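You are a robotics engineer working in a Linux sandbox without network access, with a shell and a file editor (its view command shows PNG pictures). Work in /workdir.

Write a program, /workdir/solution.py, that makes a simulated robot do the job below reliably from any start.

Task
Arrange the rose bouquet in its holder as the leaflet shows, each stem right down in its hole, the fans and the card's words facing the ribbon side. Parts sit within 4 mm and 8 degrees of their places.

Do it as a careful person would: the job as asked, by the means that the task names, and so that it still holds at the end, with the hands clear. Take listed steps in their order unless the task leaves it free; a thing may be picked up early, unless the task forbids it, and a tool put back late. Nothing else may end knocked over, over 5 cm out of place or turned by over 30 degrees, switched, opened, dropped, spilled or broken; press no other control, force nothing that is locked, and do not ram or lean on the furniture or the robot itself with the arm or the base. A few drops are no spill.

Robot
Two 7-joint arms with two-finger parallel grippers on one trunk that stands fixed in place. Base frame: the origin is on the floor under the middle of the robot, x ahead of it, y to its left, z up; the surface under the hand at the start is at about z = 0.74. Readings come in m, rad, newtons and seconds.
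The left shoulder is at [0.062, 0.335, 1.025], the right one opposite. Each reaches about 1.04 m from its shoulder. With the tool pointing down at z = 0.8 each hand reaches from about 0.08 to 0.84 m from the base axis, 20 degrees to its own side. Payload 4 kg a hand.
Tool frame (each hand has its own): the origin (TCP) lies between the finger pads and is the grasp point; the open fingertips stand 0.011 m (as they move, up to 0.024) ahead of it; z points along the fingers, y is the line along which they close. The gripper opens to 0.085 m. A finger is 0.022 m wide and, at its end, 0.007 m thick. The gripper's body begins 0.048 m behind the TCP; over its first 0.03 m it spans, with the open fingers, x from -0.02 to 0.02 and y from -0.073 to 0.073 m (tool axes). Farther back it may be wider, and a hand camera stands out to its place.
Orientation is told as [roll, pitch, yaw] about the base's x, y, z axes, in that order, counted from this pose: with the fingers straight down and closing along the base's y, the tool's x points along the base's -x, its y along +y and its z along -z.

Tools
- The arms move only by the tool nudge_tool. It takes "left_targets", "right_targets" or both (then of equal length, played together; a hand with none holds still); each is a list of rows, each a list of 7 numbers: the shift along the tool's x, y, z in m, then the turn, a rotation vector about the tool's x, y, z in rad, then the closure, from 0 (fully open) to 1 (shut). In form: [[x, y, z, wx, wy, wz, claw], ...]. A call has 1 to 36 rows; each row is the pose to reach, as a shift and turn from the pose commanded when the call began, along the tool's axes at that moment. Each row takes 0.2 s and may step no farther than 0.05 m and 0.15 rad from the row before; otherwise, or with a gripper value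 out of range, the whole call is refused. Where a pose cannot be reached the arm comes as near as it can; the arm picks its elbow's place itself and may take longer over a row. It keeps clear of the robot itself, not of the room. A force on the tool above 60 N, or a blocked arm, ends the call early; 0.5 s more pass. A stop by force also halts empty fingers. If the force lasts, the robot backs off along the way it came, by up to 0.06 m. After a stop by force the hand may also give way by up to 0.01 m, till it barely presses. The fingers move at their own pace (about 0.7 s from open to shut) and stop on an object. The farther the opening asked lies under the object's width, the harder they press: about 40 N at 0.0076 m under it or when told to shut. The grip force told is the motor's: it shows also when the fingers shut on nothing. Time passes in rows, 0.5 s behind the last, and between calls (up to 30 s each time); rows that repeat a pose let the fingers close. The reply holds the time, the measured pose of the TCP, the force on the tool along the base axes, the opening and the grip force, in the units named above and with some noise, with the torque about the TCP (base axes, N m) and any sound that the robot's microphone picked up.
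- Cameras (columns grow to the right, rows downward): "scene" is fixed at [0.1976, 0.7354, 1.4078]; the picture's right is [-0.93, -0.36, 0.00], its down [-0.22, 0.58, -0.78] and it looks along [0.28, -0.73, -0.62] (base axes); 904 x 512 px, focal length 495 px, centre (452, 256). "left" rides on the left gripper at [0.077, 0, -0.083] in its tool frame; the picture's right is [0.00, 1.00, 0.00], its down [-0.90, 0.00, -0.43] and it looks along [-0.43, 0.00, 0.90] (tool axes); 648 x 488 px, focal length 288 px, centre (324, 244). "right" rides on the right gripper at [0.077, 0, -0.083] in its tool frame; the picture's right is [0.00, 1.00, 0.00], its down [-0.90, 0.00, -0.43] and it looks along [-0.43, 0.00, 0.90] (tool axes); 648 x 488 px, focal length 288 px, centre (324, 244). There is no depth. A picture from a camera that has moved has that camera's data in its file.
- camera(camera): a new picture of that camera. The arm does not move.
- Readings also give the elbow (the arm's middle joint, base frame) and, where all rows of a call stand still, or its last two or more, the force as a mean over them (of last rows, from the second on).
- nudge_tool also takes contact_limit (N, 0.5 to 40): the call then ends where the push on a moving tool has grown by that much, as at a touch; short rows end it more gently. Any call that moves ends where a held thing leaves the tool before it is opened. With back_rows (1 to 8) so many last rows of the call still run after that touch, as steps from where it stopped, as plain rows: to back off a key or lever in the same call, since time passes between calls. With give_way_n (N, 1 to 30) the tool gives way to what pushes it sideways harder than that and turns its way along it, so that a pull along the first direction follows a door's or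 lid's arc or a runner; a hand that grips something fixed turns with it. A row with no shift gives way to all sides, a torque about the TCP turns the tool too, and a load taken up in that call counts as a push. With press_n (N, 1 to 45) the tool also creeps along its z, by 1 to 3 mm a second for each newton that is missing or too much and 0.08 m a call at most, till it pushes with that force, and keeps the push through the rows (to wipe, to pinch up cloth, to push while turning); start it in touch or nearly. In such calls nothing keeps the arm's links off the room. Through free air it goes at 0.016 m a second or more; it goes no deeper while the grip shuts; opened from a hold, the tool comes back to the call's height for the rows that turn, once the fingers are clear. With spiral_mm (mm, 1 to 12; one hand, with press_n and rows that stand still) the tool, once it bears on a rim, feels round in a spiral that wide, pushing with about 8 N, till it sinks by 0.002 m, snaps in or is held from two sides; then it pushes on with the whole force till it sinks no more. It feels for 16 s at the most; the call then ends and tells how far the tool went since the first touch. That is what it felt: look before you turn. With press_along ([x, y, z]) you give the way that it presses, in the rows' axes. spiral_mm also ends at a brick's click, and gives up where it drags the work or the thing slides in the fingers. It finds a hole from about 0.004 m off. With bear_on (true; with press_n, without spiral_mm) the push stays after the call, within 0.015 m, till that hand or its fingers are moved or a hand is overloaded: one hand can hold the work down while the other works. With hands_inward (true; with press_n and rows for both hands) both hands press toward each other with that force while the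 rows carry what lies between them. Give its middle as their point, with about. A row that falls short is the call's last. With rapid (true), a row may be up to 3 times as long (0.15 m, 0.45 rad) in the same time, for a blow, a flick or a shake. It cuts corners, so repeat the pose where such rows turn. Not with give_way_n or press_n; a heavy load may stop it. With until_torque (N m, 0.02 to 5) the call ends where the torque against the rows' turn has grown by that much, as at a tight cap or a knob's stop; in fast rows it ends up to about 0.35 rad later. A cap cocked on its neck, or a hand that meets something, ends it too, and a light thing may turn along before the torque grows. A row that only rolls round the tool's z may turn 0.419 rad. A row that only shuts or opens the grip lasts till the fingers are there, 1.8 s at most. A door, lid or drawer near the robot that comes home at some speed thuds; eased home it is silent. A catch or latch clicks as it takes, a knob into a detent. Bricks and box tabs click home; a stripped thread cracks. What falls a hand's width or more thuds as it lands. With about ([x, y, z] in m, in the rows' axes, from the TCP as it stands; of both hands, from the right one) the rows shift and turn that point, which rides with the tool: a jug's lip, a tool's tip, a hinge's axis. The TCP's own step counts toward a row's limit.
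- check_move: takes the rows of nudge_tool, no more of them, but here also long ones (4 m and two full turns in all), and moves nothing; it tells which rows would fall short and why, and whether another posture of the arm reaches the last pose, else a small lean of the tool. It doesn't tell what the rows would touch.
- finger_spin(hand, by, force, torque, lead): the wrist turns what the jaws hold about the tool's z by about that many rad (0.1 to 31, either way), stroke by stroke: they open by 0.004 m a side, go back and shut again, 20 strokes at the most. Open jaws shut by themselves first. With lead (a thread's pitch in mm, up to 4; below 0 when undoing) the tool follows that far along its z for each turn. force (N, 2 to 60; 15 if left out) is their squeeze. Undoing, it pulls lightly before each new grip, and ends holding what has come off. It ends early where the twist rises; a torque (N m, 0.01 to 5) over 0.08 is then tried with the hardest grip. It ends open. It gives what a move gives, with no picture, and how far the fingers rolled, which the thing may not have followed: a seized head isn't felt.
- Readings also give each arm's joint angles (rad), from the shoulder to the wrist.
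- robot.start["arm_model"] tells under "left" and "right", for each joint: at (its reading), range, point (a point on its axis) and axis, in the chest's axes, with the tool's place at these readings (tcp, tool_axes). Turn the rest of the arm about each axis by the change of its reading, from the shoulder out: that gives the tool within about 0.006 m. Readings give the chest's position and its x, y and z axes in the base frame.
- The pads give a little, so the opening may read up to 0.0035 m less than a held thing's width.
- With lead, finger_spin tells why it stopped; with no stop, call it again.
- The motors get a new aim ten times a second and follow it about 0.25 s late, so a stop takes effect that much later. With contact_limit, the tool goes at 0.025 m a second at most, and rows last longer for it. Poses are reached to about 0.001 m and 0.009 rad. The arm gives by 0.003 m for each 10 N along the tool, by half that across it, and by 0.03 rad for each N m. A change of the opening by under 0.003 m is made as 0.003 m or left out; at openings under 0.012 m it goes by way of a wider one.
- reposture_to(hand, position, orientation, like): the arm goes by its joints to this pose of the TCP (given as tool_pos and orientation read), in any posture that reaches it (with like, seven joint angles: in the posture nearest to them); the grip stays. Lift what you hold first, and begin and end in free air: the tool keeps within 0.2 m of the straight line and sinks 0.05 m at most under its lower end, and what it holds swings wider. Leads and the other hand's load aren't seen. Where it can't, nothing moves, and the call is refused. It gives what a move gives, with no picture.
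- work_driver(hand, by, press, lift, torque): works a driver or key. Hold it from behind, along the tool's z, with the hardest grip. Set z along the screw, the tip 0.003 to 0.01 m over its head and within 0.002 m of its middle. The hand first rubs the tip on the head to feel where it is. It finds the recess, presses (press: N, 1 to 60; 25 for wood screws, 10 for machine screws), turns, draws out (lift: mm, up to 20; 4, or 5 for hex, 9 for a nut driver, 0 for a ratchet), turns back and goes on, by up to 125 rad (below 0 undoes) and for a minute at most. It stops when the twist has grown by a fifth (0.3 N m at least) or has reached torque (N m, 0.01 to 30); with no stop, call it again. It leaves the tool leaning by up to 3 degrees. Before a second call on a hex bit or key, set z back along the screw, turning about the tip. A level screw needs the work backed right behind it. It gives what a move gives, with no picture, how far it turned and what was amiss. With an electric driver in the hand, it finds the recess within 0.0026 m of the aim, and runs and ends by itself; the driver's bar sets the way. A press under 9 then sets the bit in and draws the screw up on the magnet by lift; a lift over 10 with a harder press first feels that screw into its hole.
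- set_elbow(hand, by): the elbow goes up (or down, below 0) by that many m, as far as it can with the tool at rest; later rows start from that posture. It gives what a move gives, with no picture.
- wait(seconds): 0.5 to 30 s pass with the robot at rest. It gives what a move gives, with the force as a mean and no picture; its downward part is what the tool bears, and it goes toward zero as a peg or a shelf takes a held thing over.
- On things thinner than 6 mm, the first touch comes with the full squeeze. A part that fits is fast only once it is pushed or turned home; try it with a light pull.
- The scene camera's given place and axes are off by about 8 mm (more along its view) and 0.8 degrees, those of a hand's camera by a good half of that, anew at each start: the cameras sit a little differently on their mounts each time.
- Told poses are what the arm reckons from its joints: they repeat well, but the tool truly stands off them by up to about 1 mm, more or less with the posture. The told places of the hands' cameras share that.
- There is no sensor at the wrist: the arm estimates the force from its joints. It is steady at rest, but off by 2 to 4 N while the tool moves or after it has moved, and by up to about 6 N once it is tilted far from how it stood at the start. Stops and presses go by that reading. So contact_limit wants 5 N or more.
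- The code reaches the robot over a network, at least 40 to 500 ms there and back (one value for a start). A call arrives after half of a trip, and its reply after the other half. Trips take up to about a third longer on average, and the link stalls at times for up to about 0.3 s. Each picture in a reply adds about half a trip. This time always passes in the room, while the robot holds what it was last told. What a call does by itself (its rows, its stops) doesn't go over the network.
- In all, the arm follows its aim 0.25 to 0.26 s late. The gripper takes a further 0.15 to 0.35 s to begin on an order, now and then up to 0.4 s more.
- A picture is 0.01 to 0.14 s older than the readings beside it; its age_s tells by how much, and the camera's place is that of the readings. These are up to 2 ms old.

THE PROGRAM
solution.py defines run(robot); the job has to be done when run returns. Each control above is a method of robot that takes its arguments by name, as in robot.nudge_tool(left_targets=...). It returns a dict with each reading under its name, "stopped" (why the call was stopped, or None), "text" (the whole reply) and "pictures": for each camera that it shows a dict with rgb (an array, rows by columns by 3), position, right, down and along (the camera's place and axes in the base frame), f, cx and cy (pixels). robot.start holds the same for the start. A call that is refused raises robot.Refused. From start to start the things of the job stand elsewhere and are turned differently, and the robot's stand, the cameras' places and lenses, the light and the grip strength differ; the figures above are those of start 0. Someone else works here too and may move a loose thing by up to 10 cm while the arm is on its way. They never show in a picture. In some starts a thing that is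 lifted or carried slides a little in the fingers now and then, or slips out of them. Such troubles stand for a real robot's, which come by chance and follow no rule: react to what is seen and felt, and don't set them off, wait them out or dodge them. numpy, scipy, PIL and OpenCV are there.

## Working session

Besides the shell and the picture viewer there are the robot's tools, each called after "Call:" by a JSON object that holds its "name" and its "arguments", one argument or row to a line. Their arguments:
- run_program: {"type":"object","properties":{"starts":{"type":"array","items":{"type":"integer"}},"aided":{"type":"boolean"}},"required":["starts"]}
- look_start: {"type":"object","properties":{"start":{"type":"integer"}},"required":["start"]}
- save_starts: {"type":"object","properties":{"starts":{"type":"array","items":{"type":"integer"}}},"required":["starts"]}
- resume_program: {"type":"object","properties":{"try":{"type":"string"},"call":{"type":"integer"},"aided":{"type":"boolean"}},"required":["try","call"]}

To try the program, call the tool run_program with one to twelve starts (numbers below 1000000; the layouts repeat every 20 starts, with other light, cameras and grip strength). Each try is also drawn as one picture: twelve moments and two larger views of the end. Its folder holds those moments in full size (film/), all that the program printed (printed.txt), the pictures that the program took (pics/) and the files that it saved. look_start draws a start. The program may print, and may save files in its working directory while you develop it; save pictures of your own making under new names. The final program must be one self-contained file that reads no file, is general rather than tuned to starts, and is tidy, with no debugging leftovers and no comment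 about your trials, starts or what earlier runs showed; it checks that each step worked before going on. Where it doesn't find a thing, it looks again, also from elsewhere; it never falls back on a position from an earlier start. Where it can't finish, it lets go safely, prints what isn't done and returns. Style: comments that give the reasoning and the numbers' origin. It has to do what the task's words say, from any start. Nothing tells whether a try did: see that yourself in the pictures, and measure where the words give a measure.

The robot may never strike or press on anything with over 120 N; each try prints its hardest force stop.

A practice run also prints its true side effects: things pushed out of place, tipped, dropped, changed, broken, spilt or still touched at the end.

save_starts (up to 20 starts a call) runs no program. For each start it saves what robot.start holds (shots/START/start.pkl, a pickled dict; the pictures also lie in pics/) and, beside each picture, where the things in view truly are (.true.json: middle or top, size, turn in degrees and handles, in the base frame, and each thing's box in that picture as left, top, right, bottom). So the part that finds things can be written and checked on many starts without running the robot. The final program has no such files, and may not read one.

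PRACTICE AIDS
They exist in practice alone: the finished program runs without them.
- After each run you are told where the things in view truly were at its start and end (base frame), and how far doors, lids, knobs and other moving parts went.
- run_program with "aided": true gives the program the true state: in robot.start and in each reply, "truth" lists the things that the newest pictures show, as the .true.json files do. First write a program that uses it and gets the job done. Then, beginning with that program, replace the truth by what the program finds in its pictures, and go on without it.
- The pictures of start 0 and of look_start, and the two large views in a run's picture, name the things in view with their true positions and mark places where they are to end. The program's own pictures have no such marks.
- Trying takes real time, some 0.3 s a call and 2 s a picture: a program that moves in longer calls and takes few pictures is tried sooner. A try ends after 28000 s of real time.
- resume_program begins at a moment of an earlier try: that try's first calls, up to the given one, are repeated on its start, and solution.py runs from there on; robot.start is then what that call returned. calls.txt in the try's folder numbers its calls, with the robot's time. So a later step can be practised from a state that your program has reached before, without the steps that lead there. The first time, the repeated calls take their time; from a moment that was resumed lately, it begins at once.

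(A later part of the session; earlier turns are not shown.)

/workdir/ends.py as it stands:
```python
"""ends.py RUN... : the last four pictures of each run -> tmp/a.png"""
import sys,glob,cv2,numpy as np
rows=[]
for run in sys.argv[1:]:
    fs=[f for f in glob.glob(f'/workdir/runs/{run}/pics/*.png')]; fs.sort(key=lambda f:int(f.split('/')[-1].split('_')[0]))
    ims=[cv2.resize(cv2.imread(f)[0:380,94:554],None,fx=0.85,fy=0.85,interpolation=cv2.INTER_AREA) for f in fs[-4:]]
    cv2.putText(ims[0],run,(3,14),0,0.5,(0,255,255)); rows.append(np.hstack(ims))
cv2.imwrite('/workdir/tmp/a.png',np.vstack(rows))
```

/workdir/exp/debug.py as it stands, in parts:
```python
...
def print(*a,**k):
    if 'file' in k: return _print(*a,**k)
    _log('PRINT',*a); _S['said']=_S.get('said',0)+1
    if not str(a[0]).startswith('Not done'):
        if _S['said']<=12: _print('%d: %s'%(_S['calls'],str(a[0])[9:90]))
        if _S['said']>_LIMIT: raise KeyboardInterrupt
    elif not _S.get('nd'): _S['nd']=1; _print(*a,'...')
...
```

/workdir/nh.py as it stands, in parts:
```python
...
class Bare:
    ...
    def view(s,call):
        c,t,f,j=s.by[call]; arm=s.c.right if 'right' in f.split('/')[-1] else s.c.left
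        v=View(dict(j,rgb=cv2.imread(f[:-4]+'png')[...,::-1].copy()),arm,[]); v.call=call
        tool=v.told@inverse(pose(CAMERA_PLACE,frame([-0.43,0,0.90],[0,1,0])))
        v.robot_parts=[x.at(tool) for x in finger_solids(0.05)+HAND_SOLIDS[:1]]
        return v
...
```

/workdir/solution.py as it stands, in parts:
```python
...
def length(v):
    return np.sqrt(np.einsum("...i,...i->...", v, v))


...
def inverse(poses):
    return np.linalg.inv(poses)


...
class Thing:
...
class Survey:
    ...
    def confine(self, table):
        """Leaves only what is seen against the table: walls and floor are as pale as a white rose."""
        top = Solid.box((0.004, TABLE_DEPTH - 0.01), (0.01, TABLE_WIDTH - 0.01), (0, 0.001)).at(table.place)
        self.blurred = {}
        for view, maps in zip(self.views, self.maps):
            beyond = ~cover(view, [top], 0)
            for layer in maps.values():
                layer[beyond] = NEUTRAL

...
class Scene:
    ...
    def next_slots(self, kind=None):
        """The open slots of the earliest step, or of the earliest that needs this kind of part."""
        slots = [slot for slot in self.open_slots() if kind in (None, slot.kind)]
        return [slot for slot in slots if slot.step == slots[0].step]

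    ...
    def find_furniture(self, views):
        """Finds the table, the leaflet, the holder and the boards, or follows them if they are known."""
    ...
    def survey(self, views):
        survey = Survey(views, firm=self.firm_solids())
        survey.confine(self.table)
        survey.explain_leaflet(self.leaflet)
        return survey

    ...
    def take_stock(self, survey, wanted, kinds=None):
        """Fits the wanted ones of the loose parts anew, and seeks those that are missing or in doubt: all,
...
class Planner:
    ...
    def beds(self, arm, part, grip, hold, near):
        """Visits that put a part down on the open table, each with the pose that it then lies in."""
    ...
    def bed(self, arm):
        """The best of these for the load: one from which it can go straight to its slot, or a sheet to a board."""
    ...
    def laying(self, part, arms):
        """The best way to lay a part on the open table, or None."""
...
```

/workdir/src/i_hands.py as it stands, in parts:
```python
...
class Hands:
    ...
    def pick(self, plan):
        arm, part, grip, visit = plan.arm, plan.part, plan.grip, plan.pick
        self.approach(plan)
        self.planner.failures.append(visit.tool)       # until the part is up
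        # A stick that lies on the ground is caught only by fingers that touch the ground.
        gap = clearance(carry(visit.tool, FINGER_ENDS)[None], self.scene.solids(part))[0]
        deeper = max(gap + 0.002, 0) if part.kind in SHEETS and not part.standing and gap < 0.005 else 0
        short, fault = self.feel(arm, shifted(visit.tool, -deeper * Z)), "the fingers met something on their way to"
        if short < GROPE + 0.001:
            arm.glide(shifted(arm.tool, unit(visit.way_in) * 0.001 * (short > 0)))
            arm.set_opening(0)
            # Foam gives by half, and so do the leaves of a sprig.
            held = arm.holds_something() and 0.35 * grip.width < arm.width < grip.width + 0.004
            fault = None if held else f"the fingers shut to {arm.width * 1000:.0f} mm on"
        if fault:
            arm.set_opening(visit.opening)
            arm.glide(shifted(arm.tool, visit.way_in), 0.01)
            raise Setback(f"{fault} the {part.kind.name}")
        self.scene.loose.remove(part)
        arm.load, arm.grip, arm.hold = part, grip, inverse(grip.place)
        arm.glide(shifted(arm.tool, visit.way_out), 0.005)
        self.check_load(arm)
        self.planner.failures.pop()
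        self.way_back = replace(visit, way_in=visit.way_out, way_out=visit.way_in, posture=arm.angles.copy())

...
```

View /workdir/tmp/b.png

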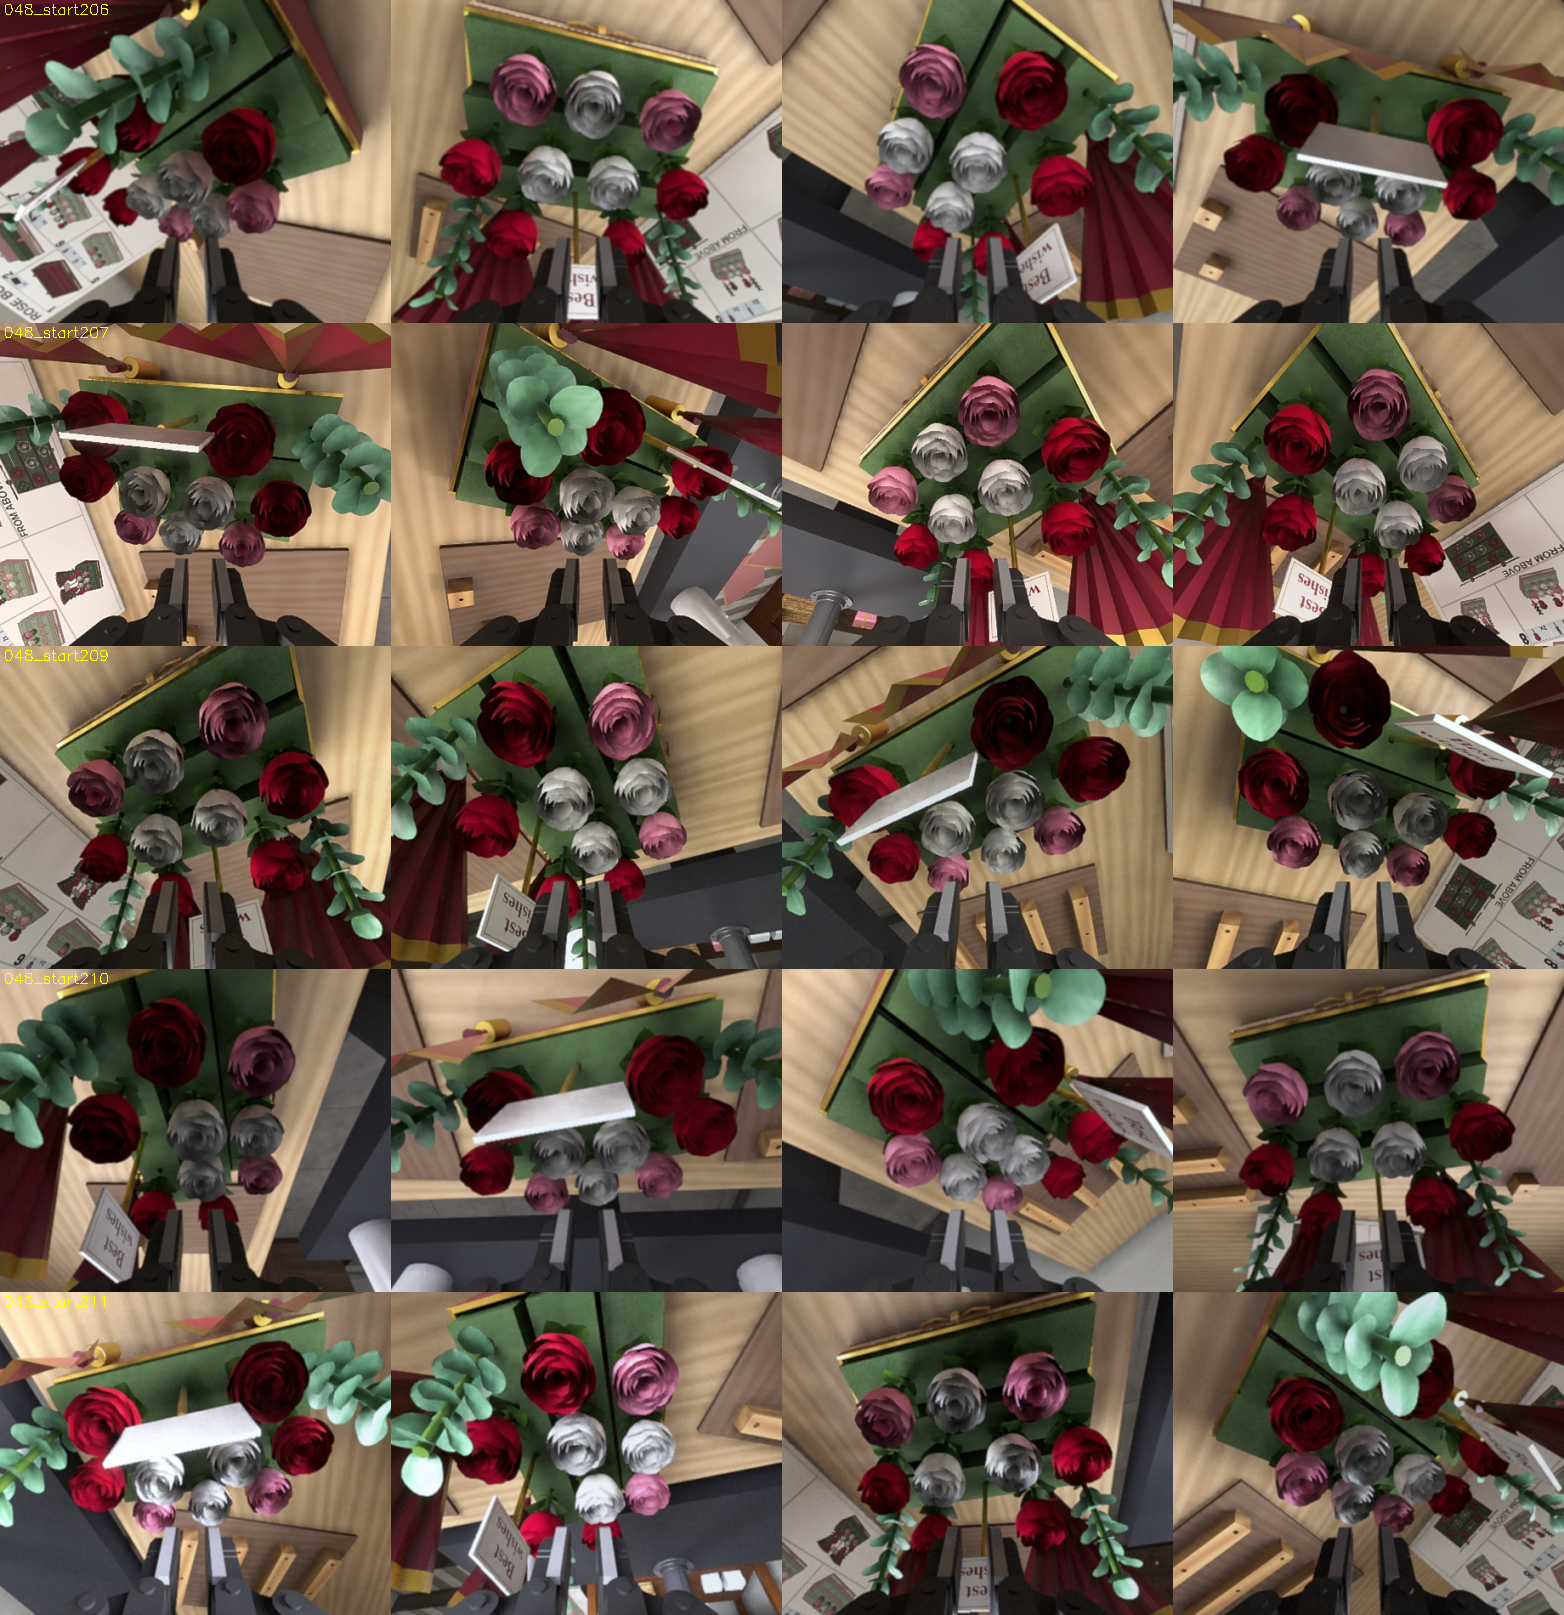

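View /workdir/runs/048_start211/film.png

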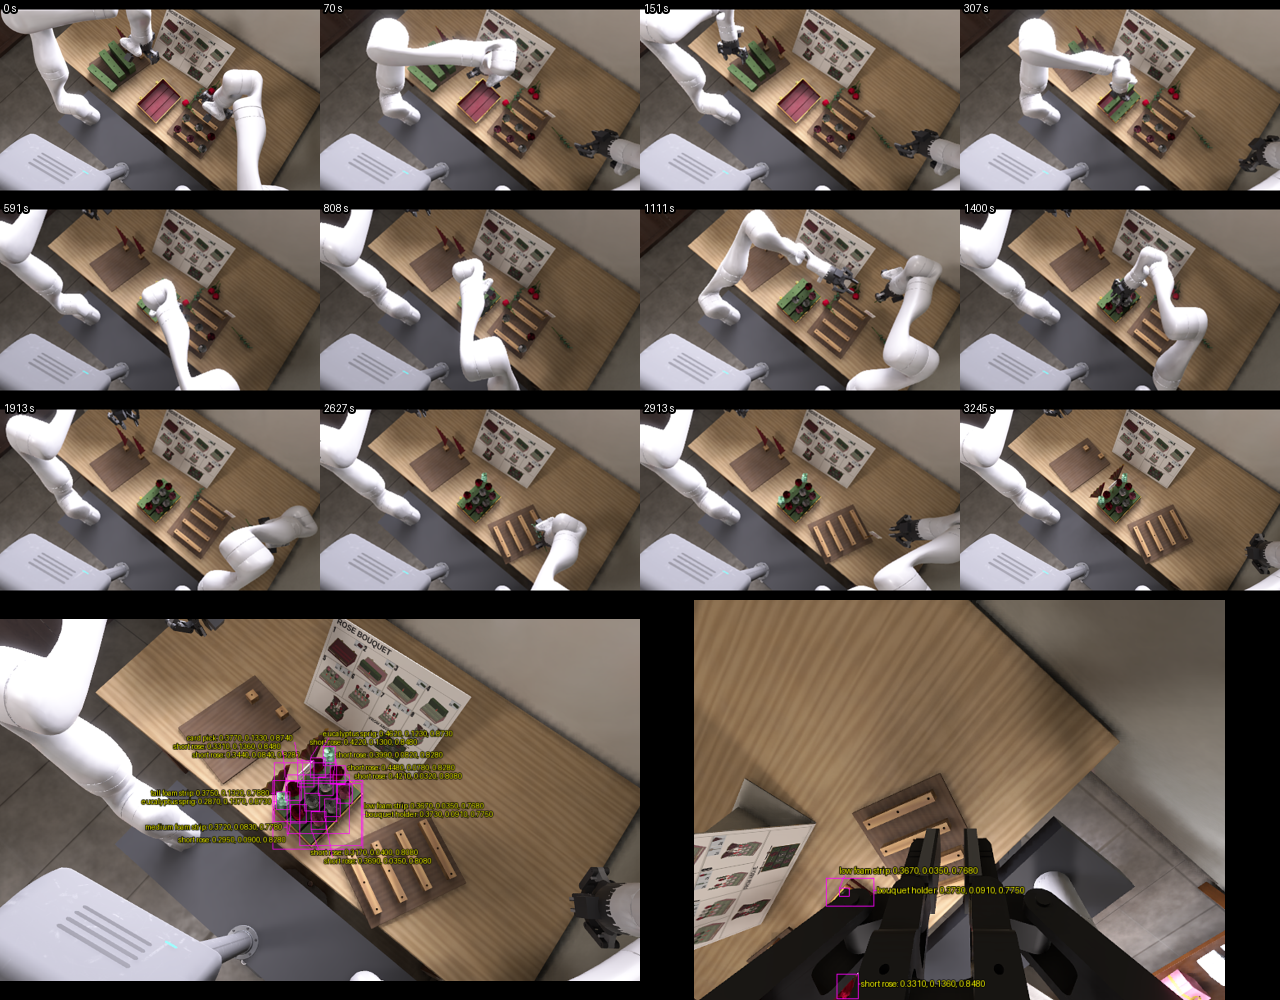

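```bash
cd /workdir && grep -n "def read" -A3 src/c_arm.py; sed -i 's/posture=arm.angles.copy())/posture=arm.angles)/' src/i_hands.py; python3 build.py; cat > tmp/t_bed.py <<'EOF'
import sys; sys.path.insert(0,'/workdir')
from nh import *
import time
b=Bare('048_start208'); c=b.c; sc=c.scene
vs=[b.view(p[0]) for p in b.P[:20]]
sc.find_furniture(vs); sc.take_stock(sc.survey(vs),[])
pl=Planner(c); H=Hands(c,pl)
for s in sc.slots[:6]: s.part=Thing(s.kind,sc.goal(s),standing=True)
part=min((p for p in sc.loose if p.kind.name=='white rose' and not p.standing),key=lambda p:length(p.middle-[0.369,-0.063,0.756]))
part.laid=2; arm=c.right
t=time.time(); plan=pl.laying(part,[arm]); print('plan',plan and plan.cost,time.time()-t)
sc.loose.remove(part); arm.load,arm.grip,arm.hold=part,plan.grip,inverse(plan.grip.place)
goal=sc.goal(sc.next_slots(part.kind)[0])[:3,3]
print('near goal',len(list(pl.beds(arm,part,arm.grip,arm.hold,goal))),'near origin',len(list(pl.beds(arm,part,arm.grip,arm.hold,part.middle))))
v,l=pl.bed(arm); print(v.cost,l.middle,time.time()-t)
print(replace(plan.pick,way_in=plan.pick.way_out,way_out=plan.pick.way_in,posture=arm.angles).way_in, replace(arm.load,score=0).certain)
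EOF
timeout 200 python3 tmp/t_bed.py; cat src/*.py | cmp - solution.py && cp solution.py tmp/solution_b049.py
```

```text
82:    def read(self, name):
83-        return np.array(self.readings[f"{self.side}_{name}"], float)
84-
85-    @property
2645 lines
plan 1.9260938060106532 22.256352186203003
near goal 2 near origin 6
1.2661977166387617 [ 0.6147 -0.077   0.7615] 37.08229947090149
[0.   0.   0.07] False
```

Call:
{"name": "run_program", "arguments": {
  "starts": [212,213,214,215,216,217]
}}

```text
start 212: the program ran to its end; ended at 2399 s after 1399 calls; force stops 0; side effects: none; picture: runs/049_start212/film.png
truly, at the start (base frame, m): bouquet holder middle [0.52, 0.118, 0.775], turned 7.0 degrees; low foam strip middle [0.393, 0.397, 0.77], turned -90.0 degrees; medium foam strip middle [0.466, 0.381, 0.78], turned 91.0 degrees; tall foam strip middle [0.541, 0.397, 0.79], turned -90.0 degrees; short rose middle [0.422, -0.06, 0.756], turned -84.0 degrees; short rose middle [0.401, -0.184, 0.802], turned -89.0 degrees; short rose middle [0.403, -0.261, 0.802], turned -89.0 degrees; short rose middle [0.475, -0.102, 0.802], turned -89.0 degrees; short rose middle [0.478, -0.182, 0.802], turned -89.0 degrees; short rose middle [0.507, -0.245, 0.766], turned 179.0 degrees; short rose middle [0.553, -0.1, 0.802], turned -89.0 degrees; short rose middle [0.554, -0.183, 0.802], turned -70.0 degrees; short rose middle [0.58, -0.344, 0.756], turned 90.0 degrees; eucalyptus sprig middle [0.628, -0.034, 0.755], turned -115.0 degrees; eucalyptus sprig middle [0.639, -0.134, 0.787], turned -76.0 degrees; card pick middle [0.629, -0.258, 0.828], turned -89.0 degrees
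truly, at the end (base frame, m): bouquet holder middle [0.52, 0.118, 0.775], turned 7.0 degrees; low foam strip middle [0.527, 0.061, 0.768], turned -173.0 degrees; medium foam strip middle [0.521, 0.109, 0.778], turned 7.0 degrees; tall foam strip middle [0.514, 0.158, 0.788], turned -173.0 degrees; short rose middle [0.475, 0.053, 0.808], turned -142.0 degrees; short rose middle [0.58, 0.068, 0.808], turned -74.0 degrees; short rose middle [0.494, 0.105, 0.828], turned 52.0 degrees; short rose middle [0.525, 0.061, 0.808], turned -74.0 degrees; short rose middle [0.546, 0.112, 0.828], turned -43.0 degrees; short rose middle [0.467, 0.154, 0.848], turned 146.0 degrees; short rose middle [0.442, 0.101, 0.828], turned -40.0 degrees; short rose middle [0.6, 0.12, 0.828], turned -23.0 degrees; short rose middle [0.561, 0.162, 0.848], turned 82.0 degrees; eucalyptus sprig middle [0.602, 0.171, 0.873], turned -65.0 degrees; eucalyptus sprig middle [0.427, 0.15, 0.873], turned -47.0 degrees; card pick middle [0.516, 0.16, 0.874], turned 7.0 degrees
Setback: the red rose in hole 2 of the back row did not go down
Setback: the red rose in hole 2 of the back row did not go down
Setback: the eucalyptus sprig in hole 1 of the back row can't be set in as it is held

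start 213: the program ran to its end; ended at 2194 s after 1262 calls; force stops 0; side effects: none; picture: runs/049_start213/film.png
truly, at the start (base frame, m): bouquet holder middle [0.428, 0.035, 0.775], turned -161.0 degrees; low foam strip middle [0.347, 0.346, 0.77], turned -100.0 degrees; medium foam strip middle [0.42, 0.333, 0.78], turned -100.0 degrees; tall foam strip middle [0.493, 0.32, 0.79], turned -100.0 degrees; short rose middle [0.317, -0.209, 0.755], turned -36.0 degrees; short rose middle [0.358, -0.318, 0.802], turned -92.0 degrees; short rose middle [0.367, -0.436, 0.76], turned -32.0 degrees; short rose middle [0.388, -0.229, 0.764], turned 9.0 degrees; short rose middle [0.435, -0.32, 0.802], turned -92.0 degrees; short rose middle [0.433, -0.398, 0.802], turned -92.0 degrees; short rose middle [0.514, -0.243, 0.802], turned -92.0 degrees; short rose middle [0.511, -0.321, 0.802], turned -92.0 degrees; short rose middle [0.508, -0.399, 0.802], turned -92.0 degrees; eucalyptus sprig middle [0.568, -0.187, 0.756], turned -10.0 degrees; eucalyptus sprig middle [0.59, -0.322, 0.827], turned -92.0 degrees; card pick middle [0.582, -0.404, 0.828], turned -92.0 degrees
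truly, at the end (base frame, m): bouquet holder middle [0.428, 0.036, 0.775], turned -161.0 degrees; low foam strip middle [0.408, 0.09, 0.768], turned -161.0 degrees; medium foam strip middle [0.424, 0.044, 0.778], turned -161.0 degrees; tall foam strip middle [0.44, -0.003, 0.788], turned 19.0 degrees; short rose middle [0.36, 0.073, 0.808], turned -90.0 degrees; short rose middle [0.459, 0.106, 0.808], turned -48.0 degrees; short rose middle [0.398, 0.034, 0.828], turned -126.0 degrees; short rose middle [0.447, 0.053, 0.828], turned 106.0 degrees; short rose middle [0.409, 0.092, 0.808], turned -53.0 degrees; short rose middle [0.397, -0.017, 0.848], turned 33.0 degrees; short rose middle [0.482, 0.013, 0.848], turned -12.0 degrees; short rose middle [0.352, 0.017, 0.828], turned -42.0 degrees; short rose middle [0.499, 0.069, 0.828], turned 13.0 degrees; eucalyptus sprig middle [0.356, -0.03, 0.873], turned -94.0 degrees; eucalyptus sprig middle [0.527, 0.025, 0.873], turned -57.0 degrees; card pick middle [0.443, -0.004, 0.874], turned -161.0 degrees

start 214: the program ran to its end; ended at 3050 s after 1582 calls; force stops 0; side effects: none; picture: runs/049_start214/film.png
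truly, at the start (base frame, m): bouquet holder middle [0.481, 0.008, 0.775], turned -89.0 degrees; low foam strip middle [0.326, 0.237, 0.77], turned 83.0 degrees; medium foam strip middle [0.413, 0.315, 0.78], turned -90.0 degrees; tall foam strip middle [0.487, 0.316, 0.79], turned -90.0 degrees; short rose middle [0.356, -0.181, 0.766], turned 108.0 degrees; short rose middle [0.35, -0.28, 0.802], turned -90.0 degrees; short rose middle [0.35, -0.358, 0.802], turned -90.0 degrees; short rose middle [0.461, -0.142, 0.756], turned -58.0 degrees; short rose middle [0.427, -0.28, 0.802], turned -90.0 degrees; short rose middle [0.453, -0.413, 0.756], turned -82.0 degrees; short rose middle [0.504, -0.2, 0.802], turned -90.0 degrees; short rose middle [0.503, -0.278, 0.802], turned -90.0 degrees; short rose middle [0.522, -0.399, 0.768], turned 149.0 degrees; eucalyptus sprig middle [0.659, -0.213, 0.755], turned 29.0 degrees; eucalyptus sprig middle [0.682, -0.377, 0.755], turned 165.0 degrees; card pick middle [0.576, -0.36, 0.828], turned -90.0 degrees
truly, at the end (base frame, m): bouquet holder middle [0.481, 0.008, 0.775], turned -89.0 degrees; low foam strip middle [0.423, 0.007, 0.768], turned 91.0 degrees; medium foam strip middle [0.472, 0.009, 0.778], turned -89.0 degrees; tall foam strip middle [0.522, 0.008, 0.788], turned -89.0 degrees; short rose middle [0.423, 0.058, 0.808], turned -138.0 degrees; short rose middle [0.425, -0.046, 0.808], turned -75.0 degrees; short rose middle [0.425, 0.006, 0.808], turned -33.0 degrees; short rose middle [0.472, 0.033, 0.828], turned 65.0 degrees; short rose middle [0.474, -0.019, 0.828], turned 19.0 degrees; short rose middle [0.521, -0.036, 0.848], turned -179.0 degrees; short rose middle [0.472, 0.088, 0.828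], turned -57.0 degrees; short rose middle [0.474, -0.071, 0.828], turned -84.0 degrees; short rose middle [0.522, 0.055, 0.848], turned 84.0 degrees; eucalyptus sprig middle [0.521, -0.084, 0.873], turned -20.0 degrees; eucalyptus sprig middle [0.523, 0.096, 0.873], turned 163.0 degrees; card pick middle [0.524, 0.006, 0.874], turned -89.0 degrees
Setback: the part in the rack did not go down
Setback: the eucalyptus sprig in hole 1 of the back row is not to be seen in its place

start 215: the program ran to its end; ended at 4591 s after 2608 calls; force stops 0; side effects: none; picture: runs/049_start215/film.png
truly, at the start (base frame, m): bouquet holder middle [0.534, 0.081, 0.775], turned -98.0 degrees; low foam strip middle [0.413, 0.363, 0.77], turned -91.0 degrees; medium foam strip middle [0.487, 0.362, 0.78], turned -91.0 degrees; tall foam strip middle [0.561, 0.36, 0.79], turned -91.0 degrees; short rose middle [0.336, -0.121, 0.755], turned 61.0 degrees; short rose middle [0.4, -0.23, 0.802], turned -90.0 degrees; short rose middle [0.389, -0.33, 0.77], turned -79.0 degrees; short rose middle [0.532, -0.105, 0.756], turned 130.0 degrees; short rose middle [0.473, -0.23, 0.802], turned -90.0 degrees; short rose middle [0.509, -0.232, 0.786], turned -54.0 degrees; short rose middle [0.598, -0.092, 0.756], turned -166.0 degrees; short rose middle [0.591, -0.265, 0.764], turned 176.0 degrees; short rose middle [0.512, -0.442, 0.755], turned 13.0 degrees; eucalyptus sprig middle [0.68, -0.112, 0.755], turned 4.0 degrees; eucalyptus sprig middle [0.692, -0.284, 0.755], turned 164.0 degrees; card pick middle [0.626, -0.31, 0.828], turned -90.0 degrees
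truly, at the end (base frame, m): bouquet holder middle [0.534, 0.081, 0.775], turned -98.0 degrees; low foam strip middle [0.478, 0.089, 0.768], turned 82.0 degrees; medium foam strip middle [0.527, 0.082, 0.778], turned 82.0 degrees; tall foam strip middle [0.575, 0.077, 0.788], turned -98.0 degrees; short rose middle [0.484, 0.139, 0.808], turned -97.0 degrees; short rose middle [0.473, 0.036, 0.808], turned -64.0 degrees; short rose middle [0.531, 0.107, 0.828], turned -141.0 degrees; short rose middle [0.522, 0.056, 0.828], turned 92.0 degrees; short rose middle [0.479, 0.087, 0.808], turned -49.0 degrees; short rose middle [0.515, 0.004, 0.828], turned 44.0 degrees; short rose middle [0.57, 0.03, 0.848], turned -98.0 degrees; short rose middle [0.58, 0.121, 0.848], turned 91.0 degrees; short rose middle [0.536, 0.161, 0.828], turned 114.0 degrees; eucalyptus sprig middle [0.586, 0.164, 0.873], turned -67.0 degrees; eucalyptus sprig middle [0.566, -0.015, 0.873], turned -98.0 degrees; card pick middle [0.573, 0.076, 0.874], turned -98.0 degrees
Setback: the white rose in hole 3 of the middle row did not go down
Setback: the right arm was stopped on its way: stopped in row 9 (right hand): the held thing left the tool; the commanded pose is now the measured one
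Setback: the fan is no longer in the left hand
Setback: no part for the fan in socket 2 is to be seen
Setback: the fingers met something on their way to the fan

start 216: the program ran to its end; ended at 2755 s after 1457 calls; force stops 0; side effects: none; picture: runs/049_start216/film.png
truly, at the start (base frame, m): bouquet holder middle [0.528, -0.013, 0.775], turned -89.0 degrees; low foam strip middle [0.382, 0.217, 0.77], turned 83.0 degrees; medium foam strip middle [0.459, 0.266, 0.78], turned -97.0 degrees; tall foam strip middle [0.546, 0.297, 0.79], turned 89.0 degrees; short rose middle [0.428, -0.229, 0.768], turned 102.0 degrees; short rose middle [0.4, -0.33, 0.802], turned -90.0 degrees; short rose middle [0.471, -0.539, 0.755], turned -82.0 degrees; short rose middle [0.467, -0.169, 0.755], turned -8.0 degrees; short rose middle [0.477, -0.33, 0.802], turned -90.0 degrees; short rose middle [0.477, -0.408, 0.802], turned -90.0 degrees; short rose middle [0.587, -0.193, 0.756], turned -30.0 degrees; short rose middle [0.553, -0.328, 0.802], turned -90.0 degrees; short rose middle [0.542, -0.459, 0.758], turned -124.0 degrees; eucalyptus sprig middle [0.638, -0.199, 0.755], turned 136.0 degrees; eucalyptus sprig middle [0.632, -0.328, 0.827], turned -90.0 degrees; card pick middle [0.626, -0.41, 0.828], turned -90.0 degrees
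truly, at the end (base frame, m): bouquet holder middle [0.528, -0.013, 0.775], turned -89.0 degrees; low foam strip middle [0.472, -0.013, 0.768], turned 91.0 degrees; medium foam strip middle [0.521, -0.013, 0.778], turned -89.0 degrees; tall foam strip middle [0.57, -0.011, 0.788], turned 91.0 degrees; short rose middle [0.471, 0.038, 0.808], turned -175.0 degrees; short rose middle [0.474, -0.066, 0.808], turned -63.0 degrees; short rose middle [0.519, 0.015, 0.828], turned -95.0 degrees; short rose middle [0.52, -0.037, 0.828], turned -111.0 degrees; short rose middle [0.471, -0.012, 0.808], turned -51.0 degrees; short rose middle [0.524, -0.092, 0.828], turned -71.0 degrees; short rose middle [0.569, -0.056, 0.848], turned -53.0 degrees; short rose middle [0.519, 0.064, 0.828], turned -47.0 degrees; short rose middle [0.571, 0.036, 0.848], turned -172.0 degrees; eucalyptus sprig middle [0.571, 0.08, 0.873], turned -162.0 degrees; eucalyptus sprig middle [0.574, -0.099, 0.873], turned -53.0 degrees; card pick middle [0.568, -0.013, 0.874], turned -89.0 degrees

start 217: the program ran to its end; ended at 2798 s after 1669 calls; force stops 0; side effects: none; picture: runs/049_start217/film.png
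truly, at the start (base frame, m): bouquet holder middle [0.507, 0.062, 0.775], turned -86.0 degrees; low foam strip middle [0.388, 0.337, 0.77], turned -91.0 degrees; medium foam strip middle [0.462, 0.336, 0.78], turned -91.0 degrees; tall foam strip middle [0.536, 0.334, 0.79], turned -91.0 degrees; short rose middle [0.35, -0.074, 0.756], turned -139.0 degrees; short rose middle [0.396, -0.231, 0.802], turned -90.0 degrees; short rose middle [0.396, -0.308, 0.802], turned -90.0 degrees; short rose middle [0.476, -0.153, 0.802], turned -90.0 degrees; short rose middle [0.478, -0.227, 0.802], turned -83.0 degrees; short rose middle [0.517, -0.233, 0.802], turned -178.0 degrees; short rose middle [0.534, -0.11, 0.766], turned 76.0 degrees; short rose middle [0.715, -0.205, 0.779], turned 58.0 degrees; short rose middle [0.541, -0.332, 0.768], turned -100.0 degrees; eucalyptus sprig middle [0.706, -0.087, 0.755], turned 10.0 degrees; eucalyptus sprig middle [0.711, -0.153, 0.769], turned 177.0 degrees; card pick middle [0.626, -0.309, 0.828], turned -90.0 degrees
truly, at the end (base frame, m): bouquet holder middle [0.507, 0.062, 0.775], turned -86.0 degrees; low foam strip middle [0.451, 0.059, 0.768], turned -86.0 degrees; medium foam strip middle [0.5, 0.062, 0.778], turned 94.0 degrees; tall foam strip middle [0.549, 0.064, 0.788], turned -86.0 degrees; short rose middle [0.455, 0.006, 0.808], turned -118.0 degrees; short rose middle [0.447, 0.11, 0.808], turned -59.0 degrees; short rose middle [0.45, 0.058, 0.808], turned -25.0 degrees; short rose middle [0.496, 0.09, 0.828], turned -165.0 degrees; short rose middle [0.503, 0.035, 0.828], turned -75.0 degrees; short rose middle [0.547, 0.109, 0.848], turned -115.0 degrees; short rose middle [0.551, 0.017, 0.848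], turned 73.0 degrees; short rose middle [0.493, 0.141, 0.828], turned -11.0 degrees; short rose middle [0.504, -0.017, 0.828], turned -121.0 degrees; eucalyptus sprig middle [0.552, -0.024, 0.873], turned 130.0 degrees; eucalyptus sprig middle [0.54, 0.155, 0.873], turned -87.0 degrees; card pick middle [0.55, 0.063, 0.874], turned -86.0 degrees
Setback: the fingers met something on their way to the low strip
Setback: the eucalyptus sprig is no longer where it was seen
Setback: no part for the eucalyptus sprig in hole 1 of the back row is to be seen
Setback: the fingers met something on their way to the eucalyptus sprig
```

```bash
cd /workdir; cmp solution.py runs/049_start212/solution.py && cmp solution.py tmp/solution_b049.py && echo "solution.py is what ran"; python3 ends.py 049_start212 049_start213 049_start214 049_start215 049_start216 049_start217; cp tmp/a.png tmp/b.png; for k in 212 213 214 215 216 217; do echo "-- $k"; grep -c "Not done" runs/049_start$k/printed.txt; done
```

```text
solution.py is what ran
-- 212
0
-- 213
0
-- 214
0
-- 215
0
-- 216
0
-- 217
0
```

View /workdir/tmp/b.png

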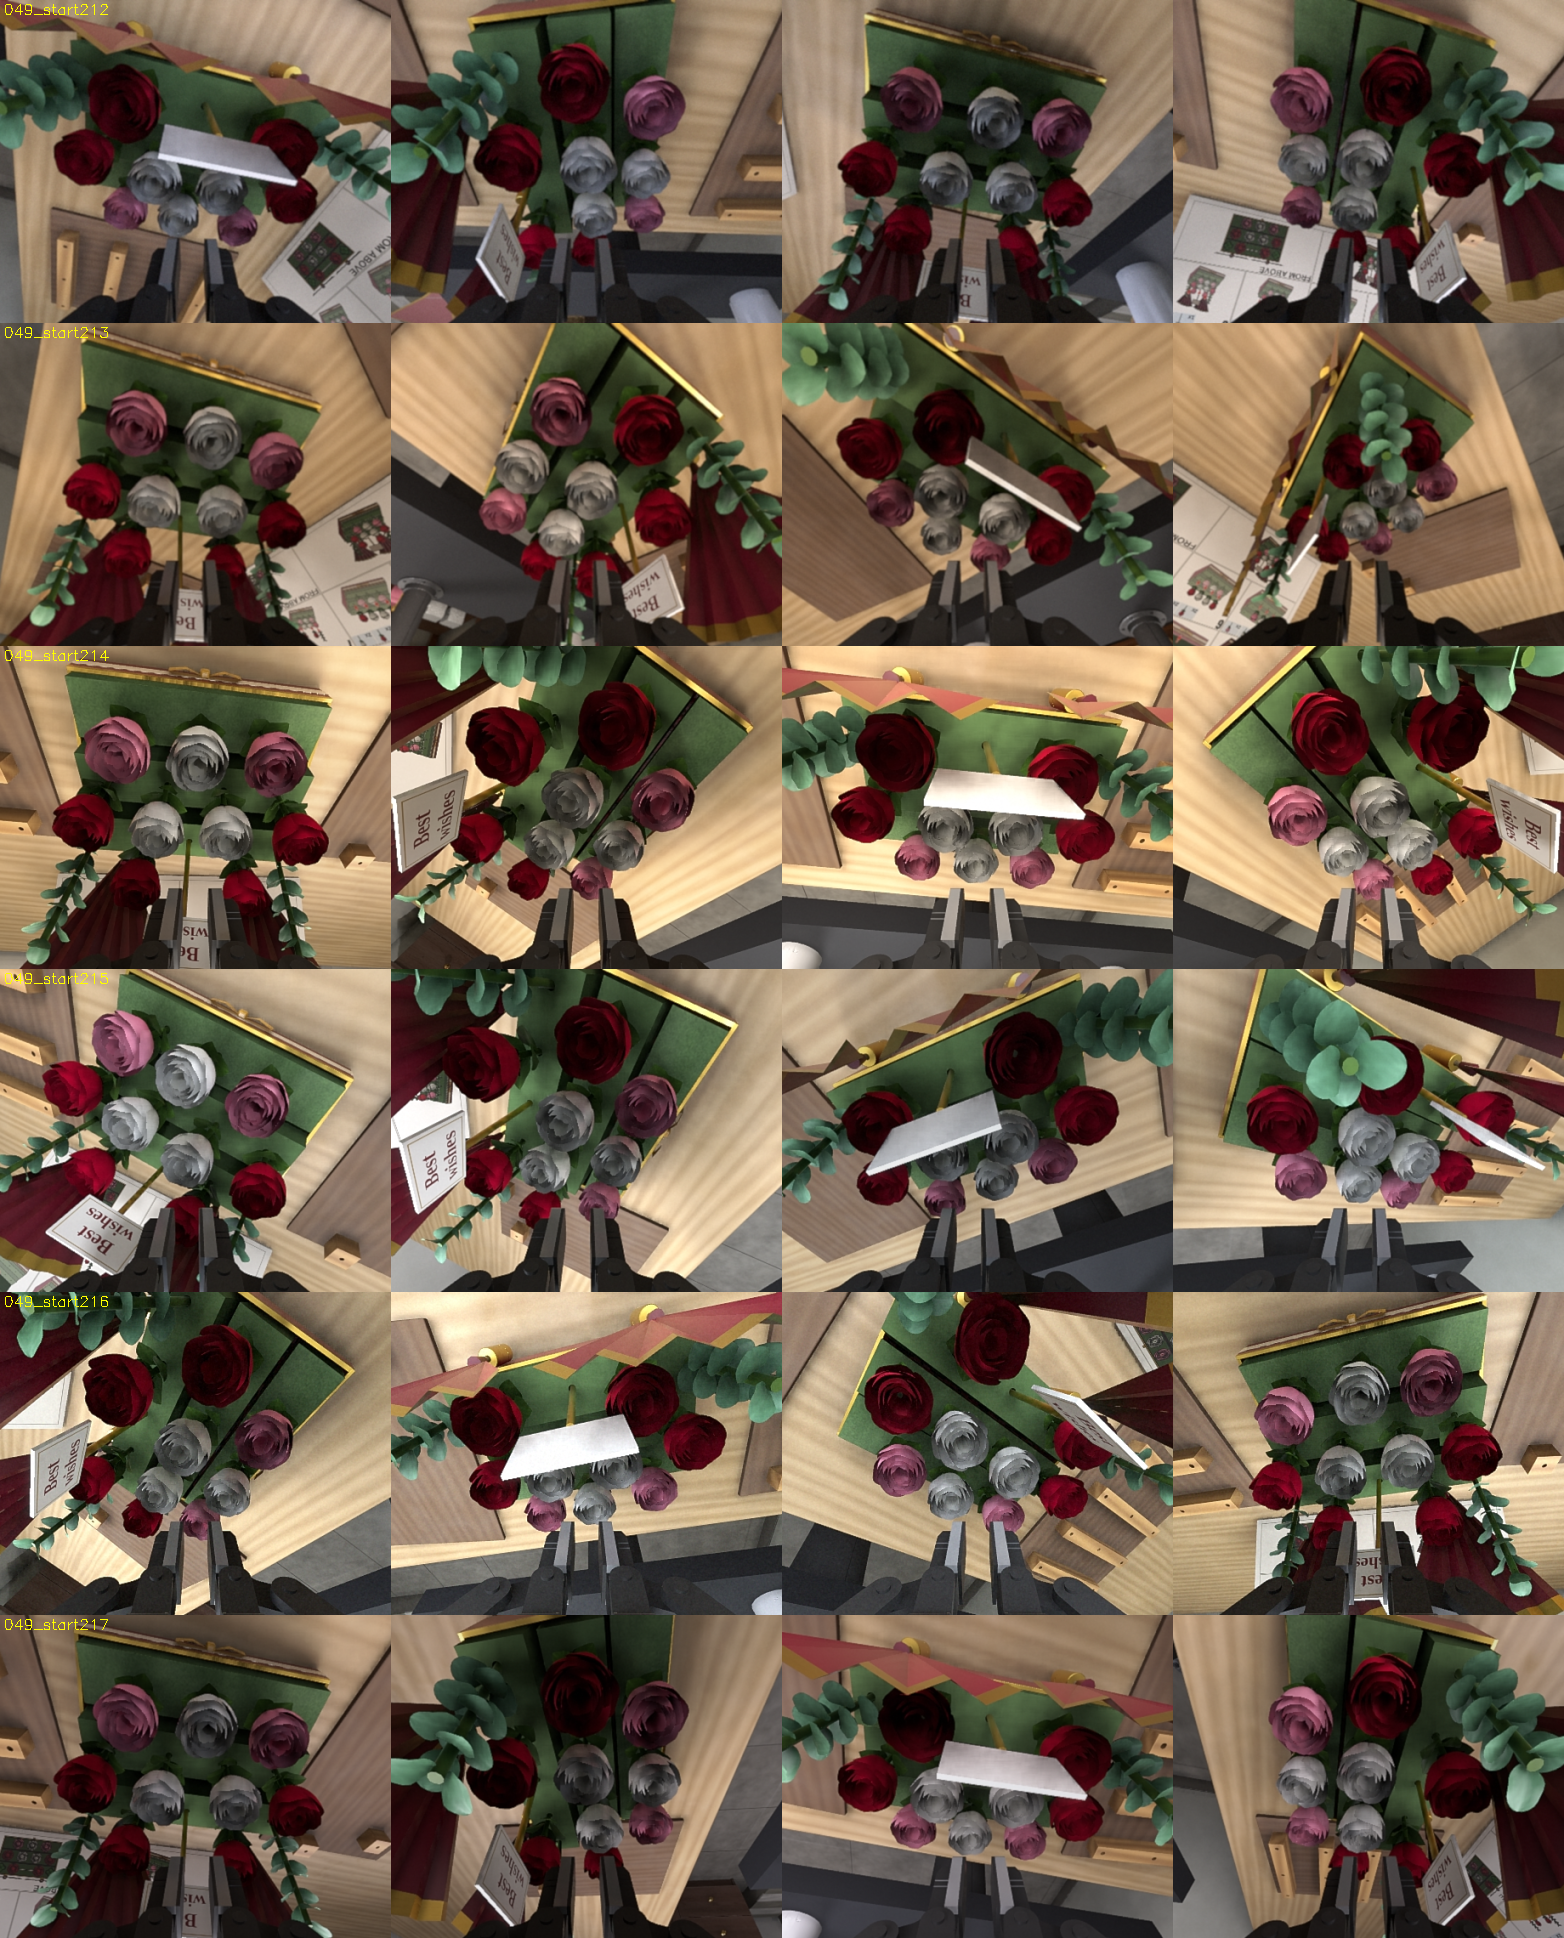

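View /workdir/runs/049_start215/film.png

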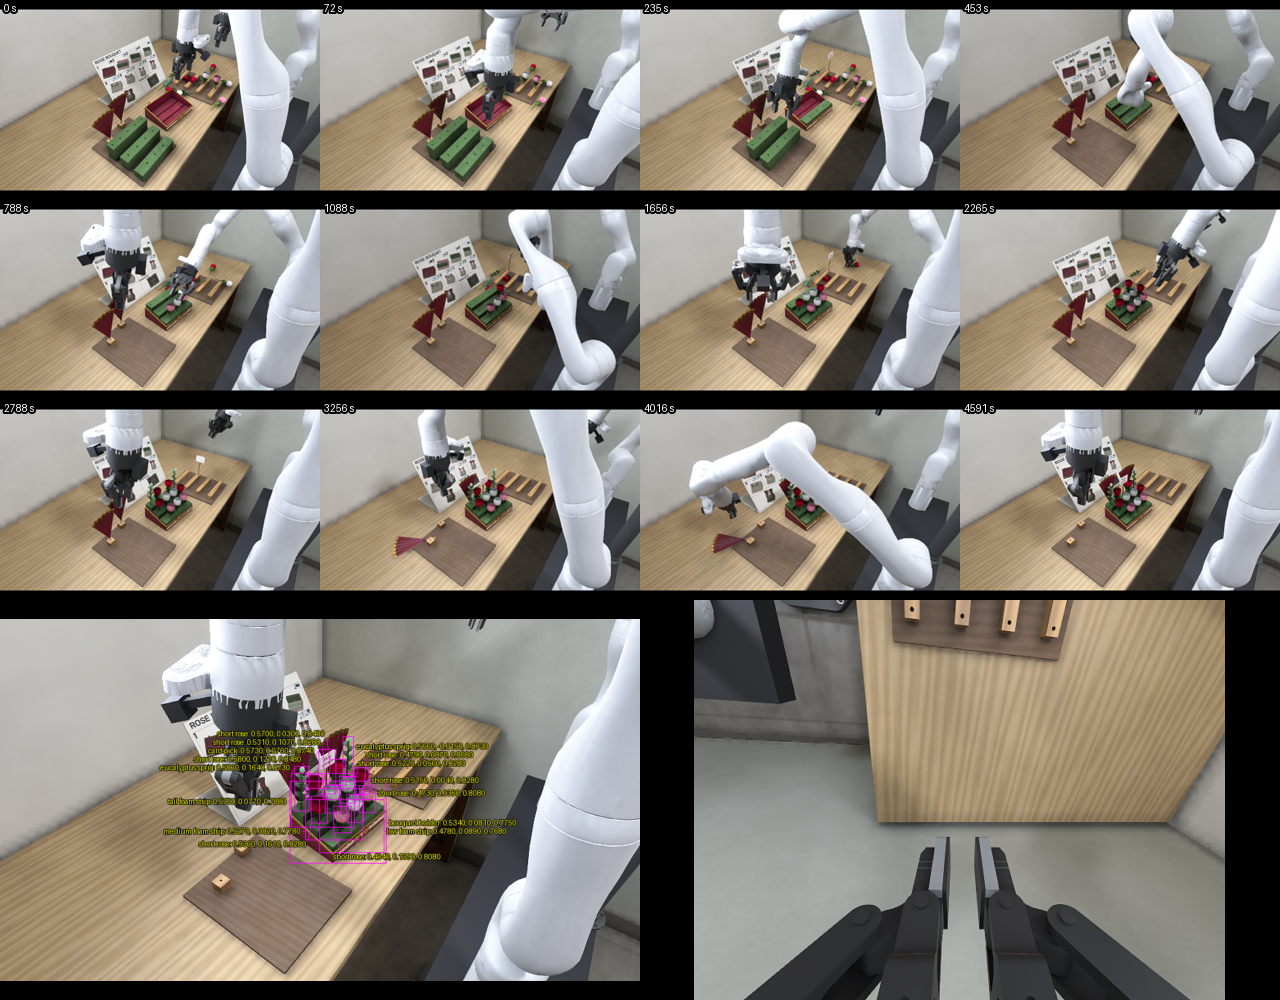

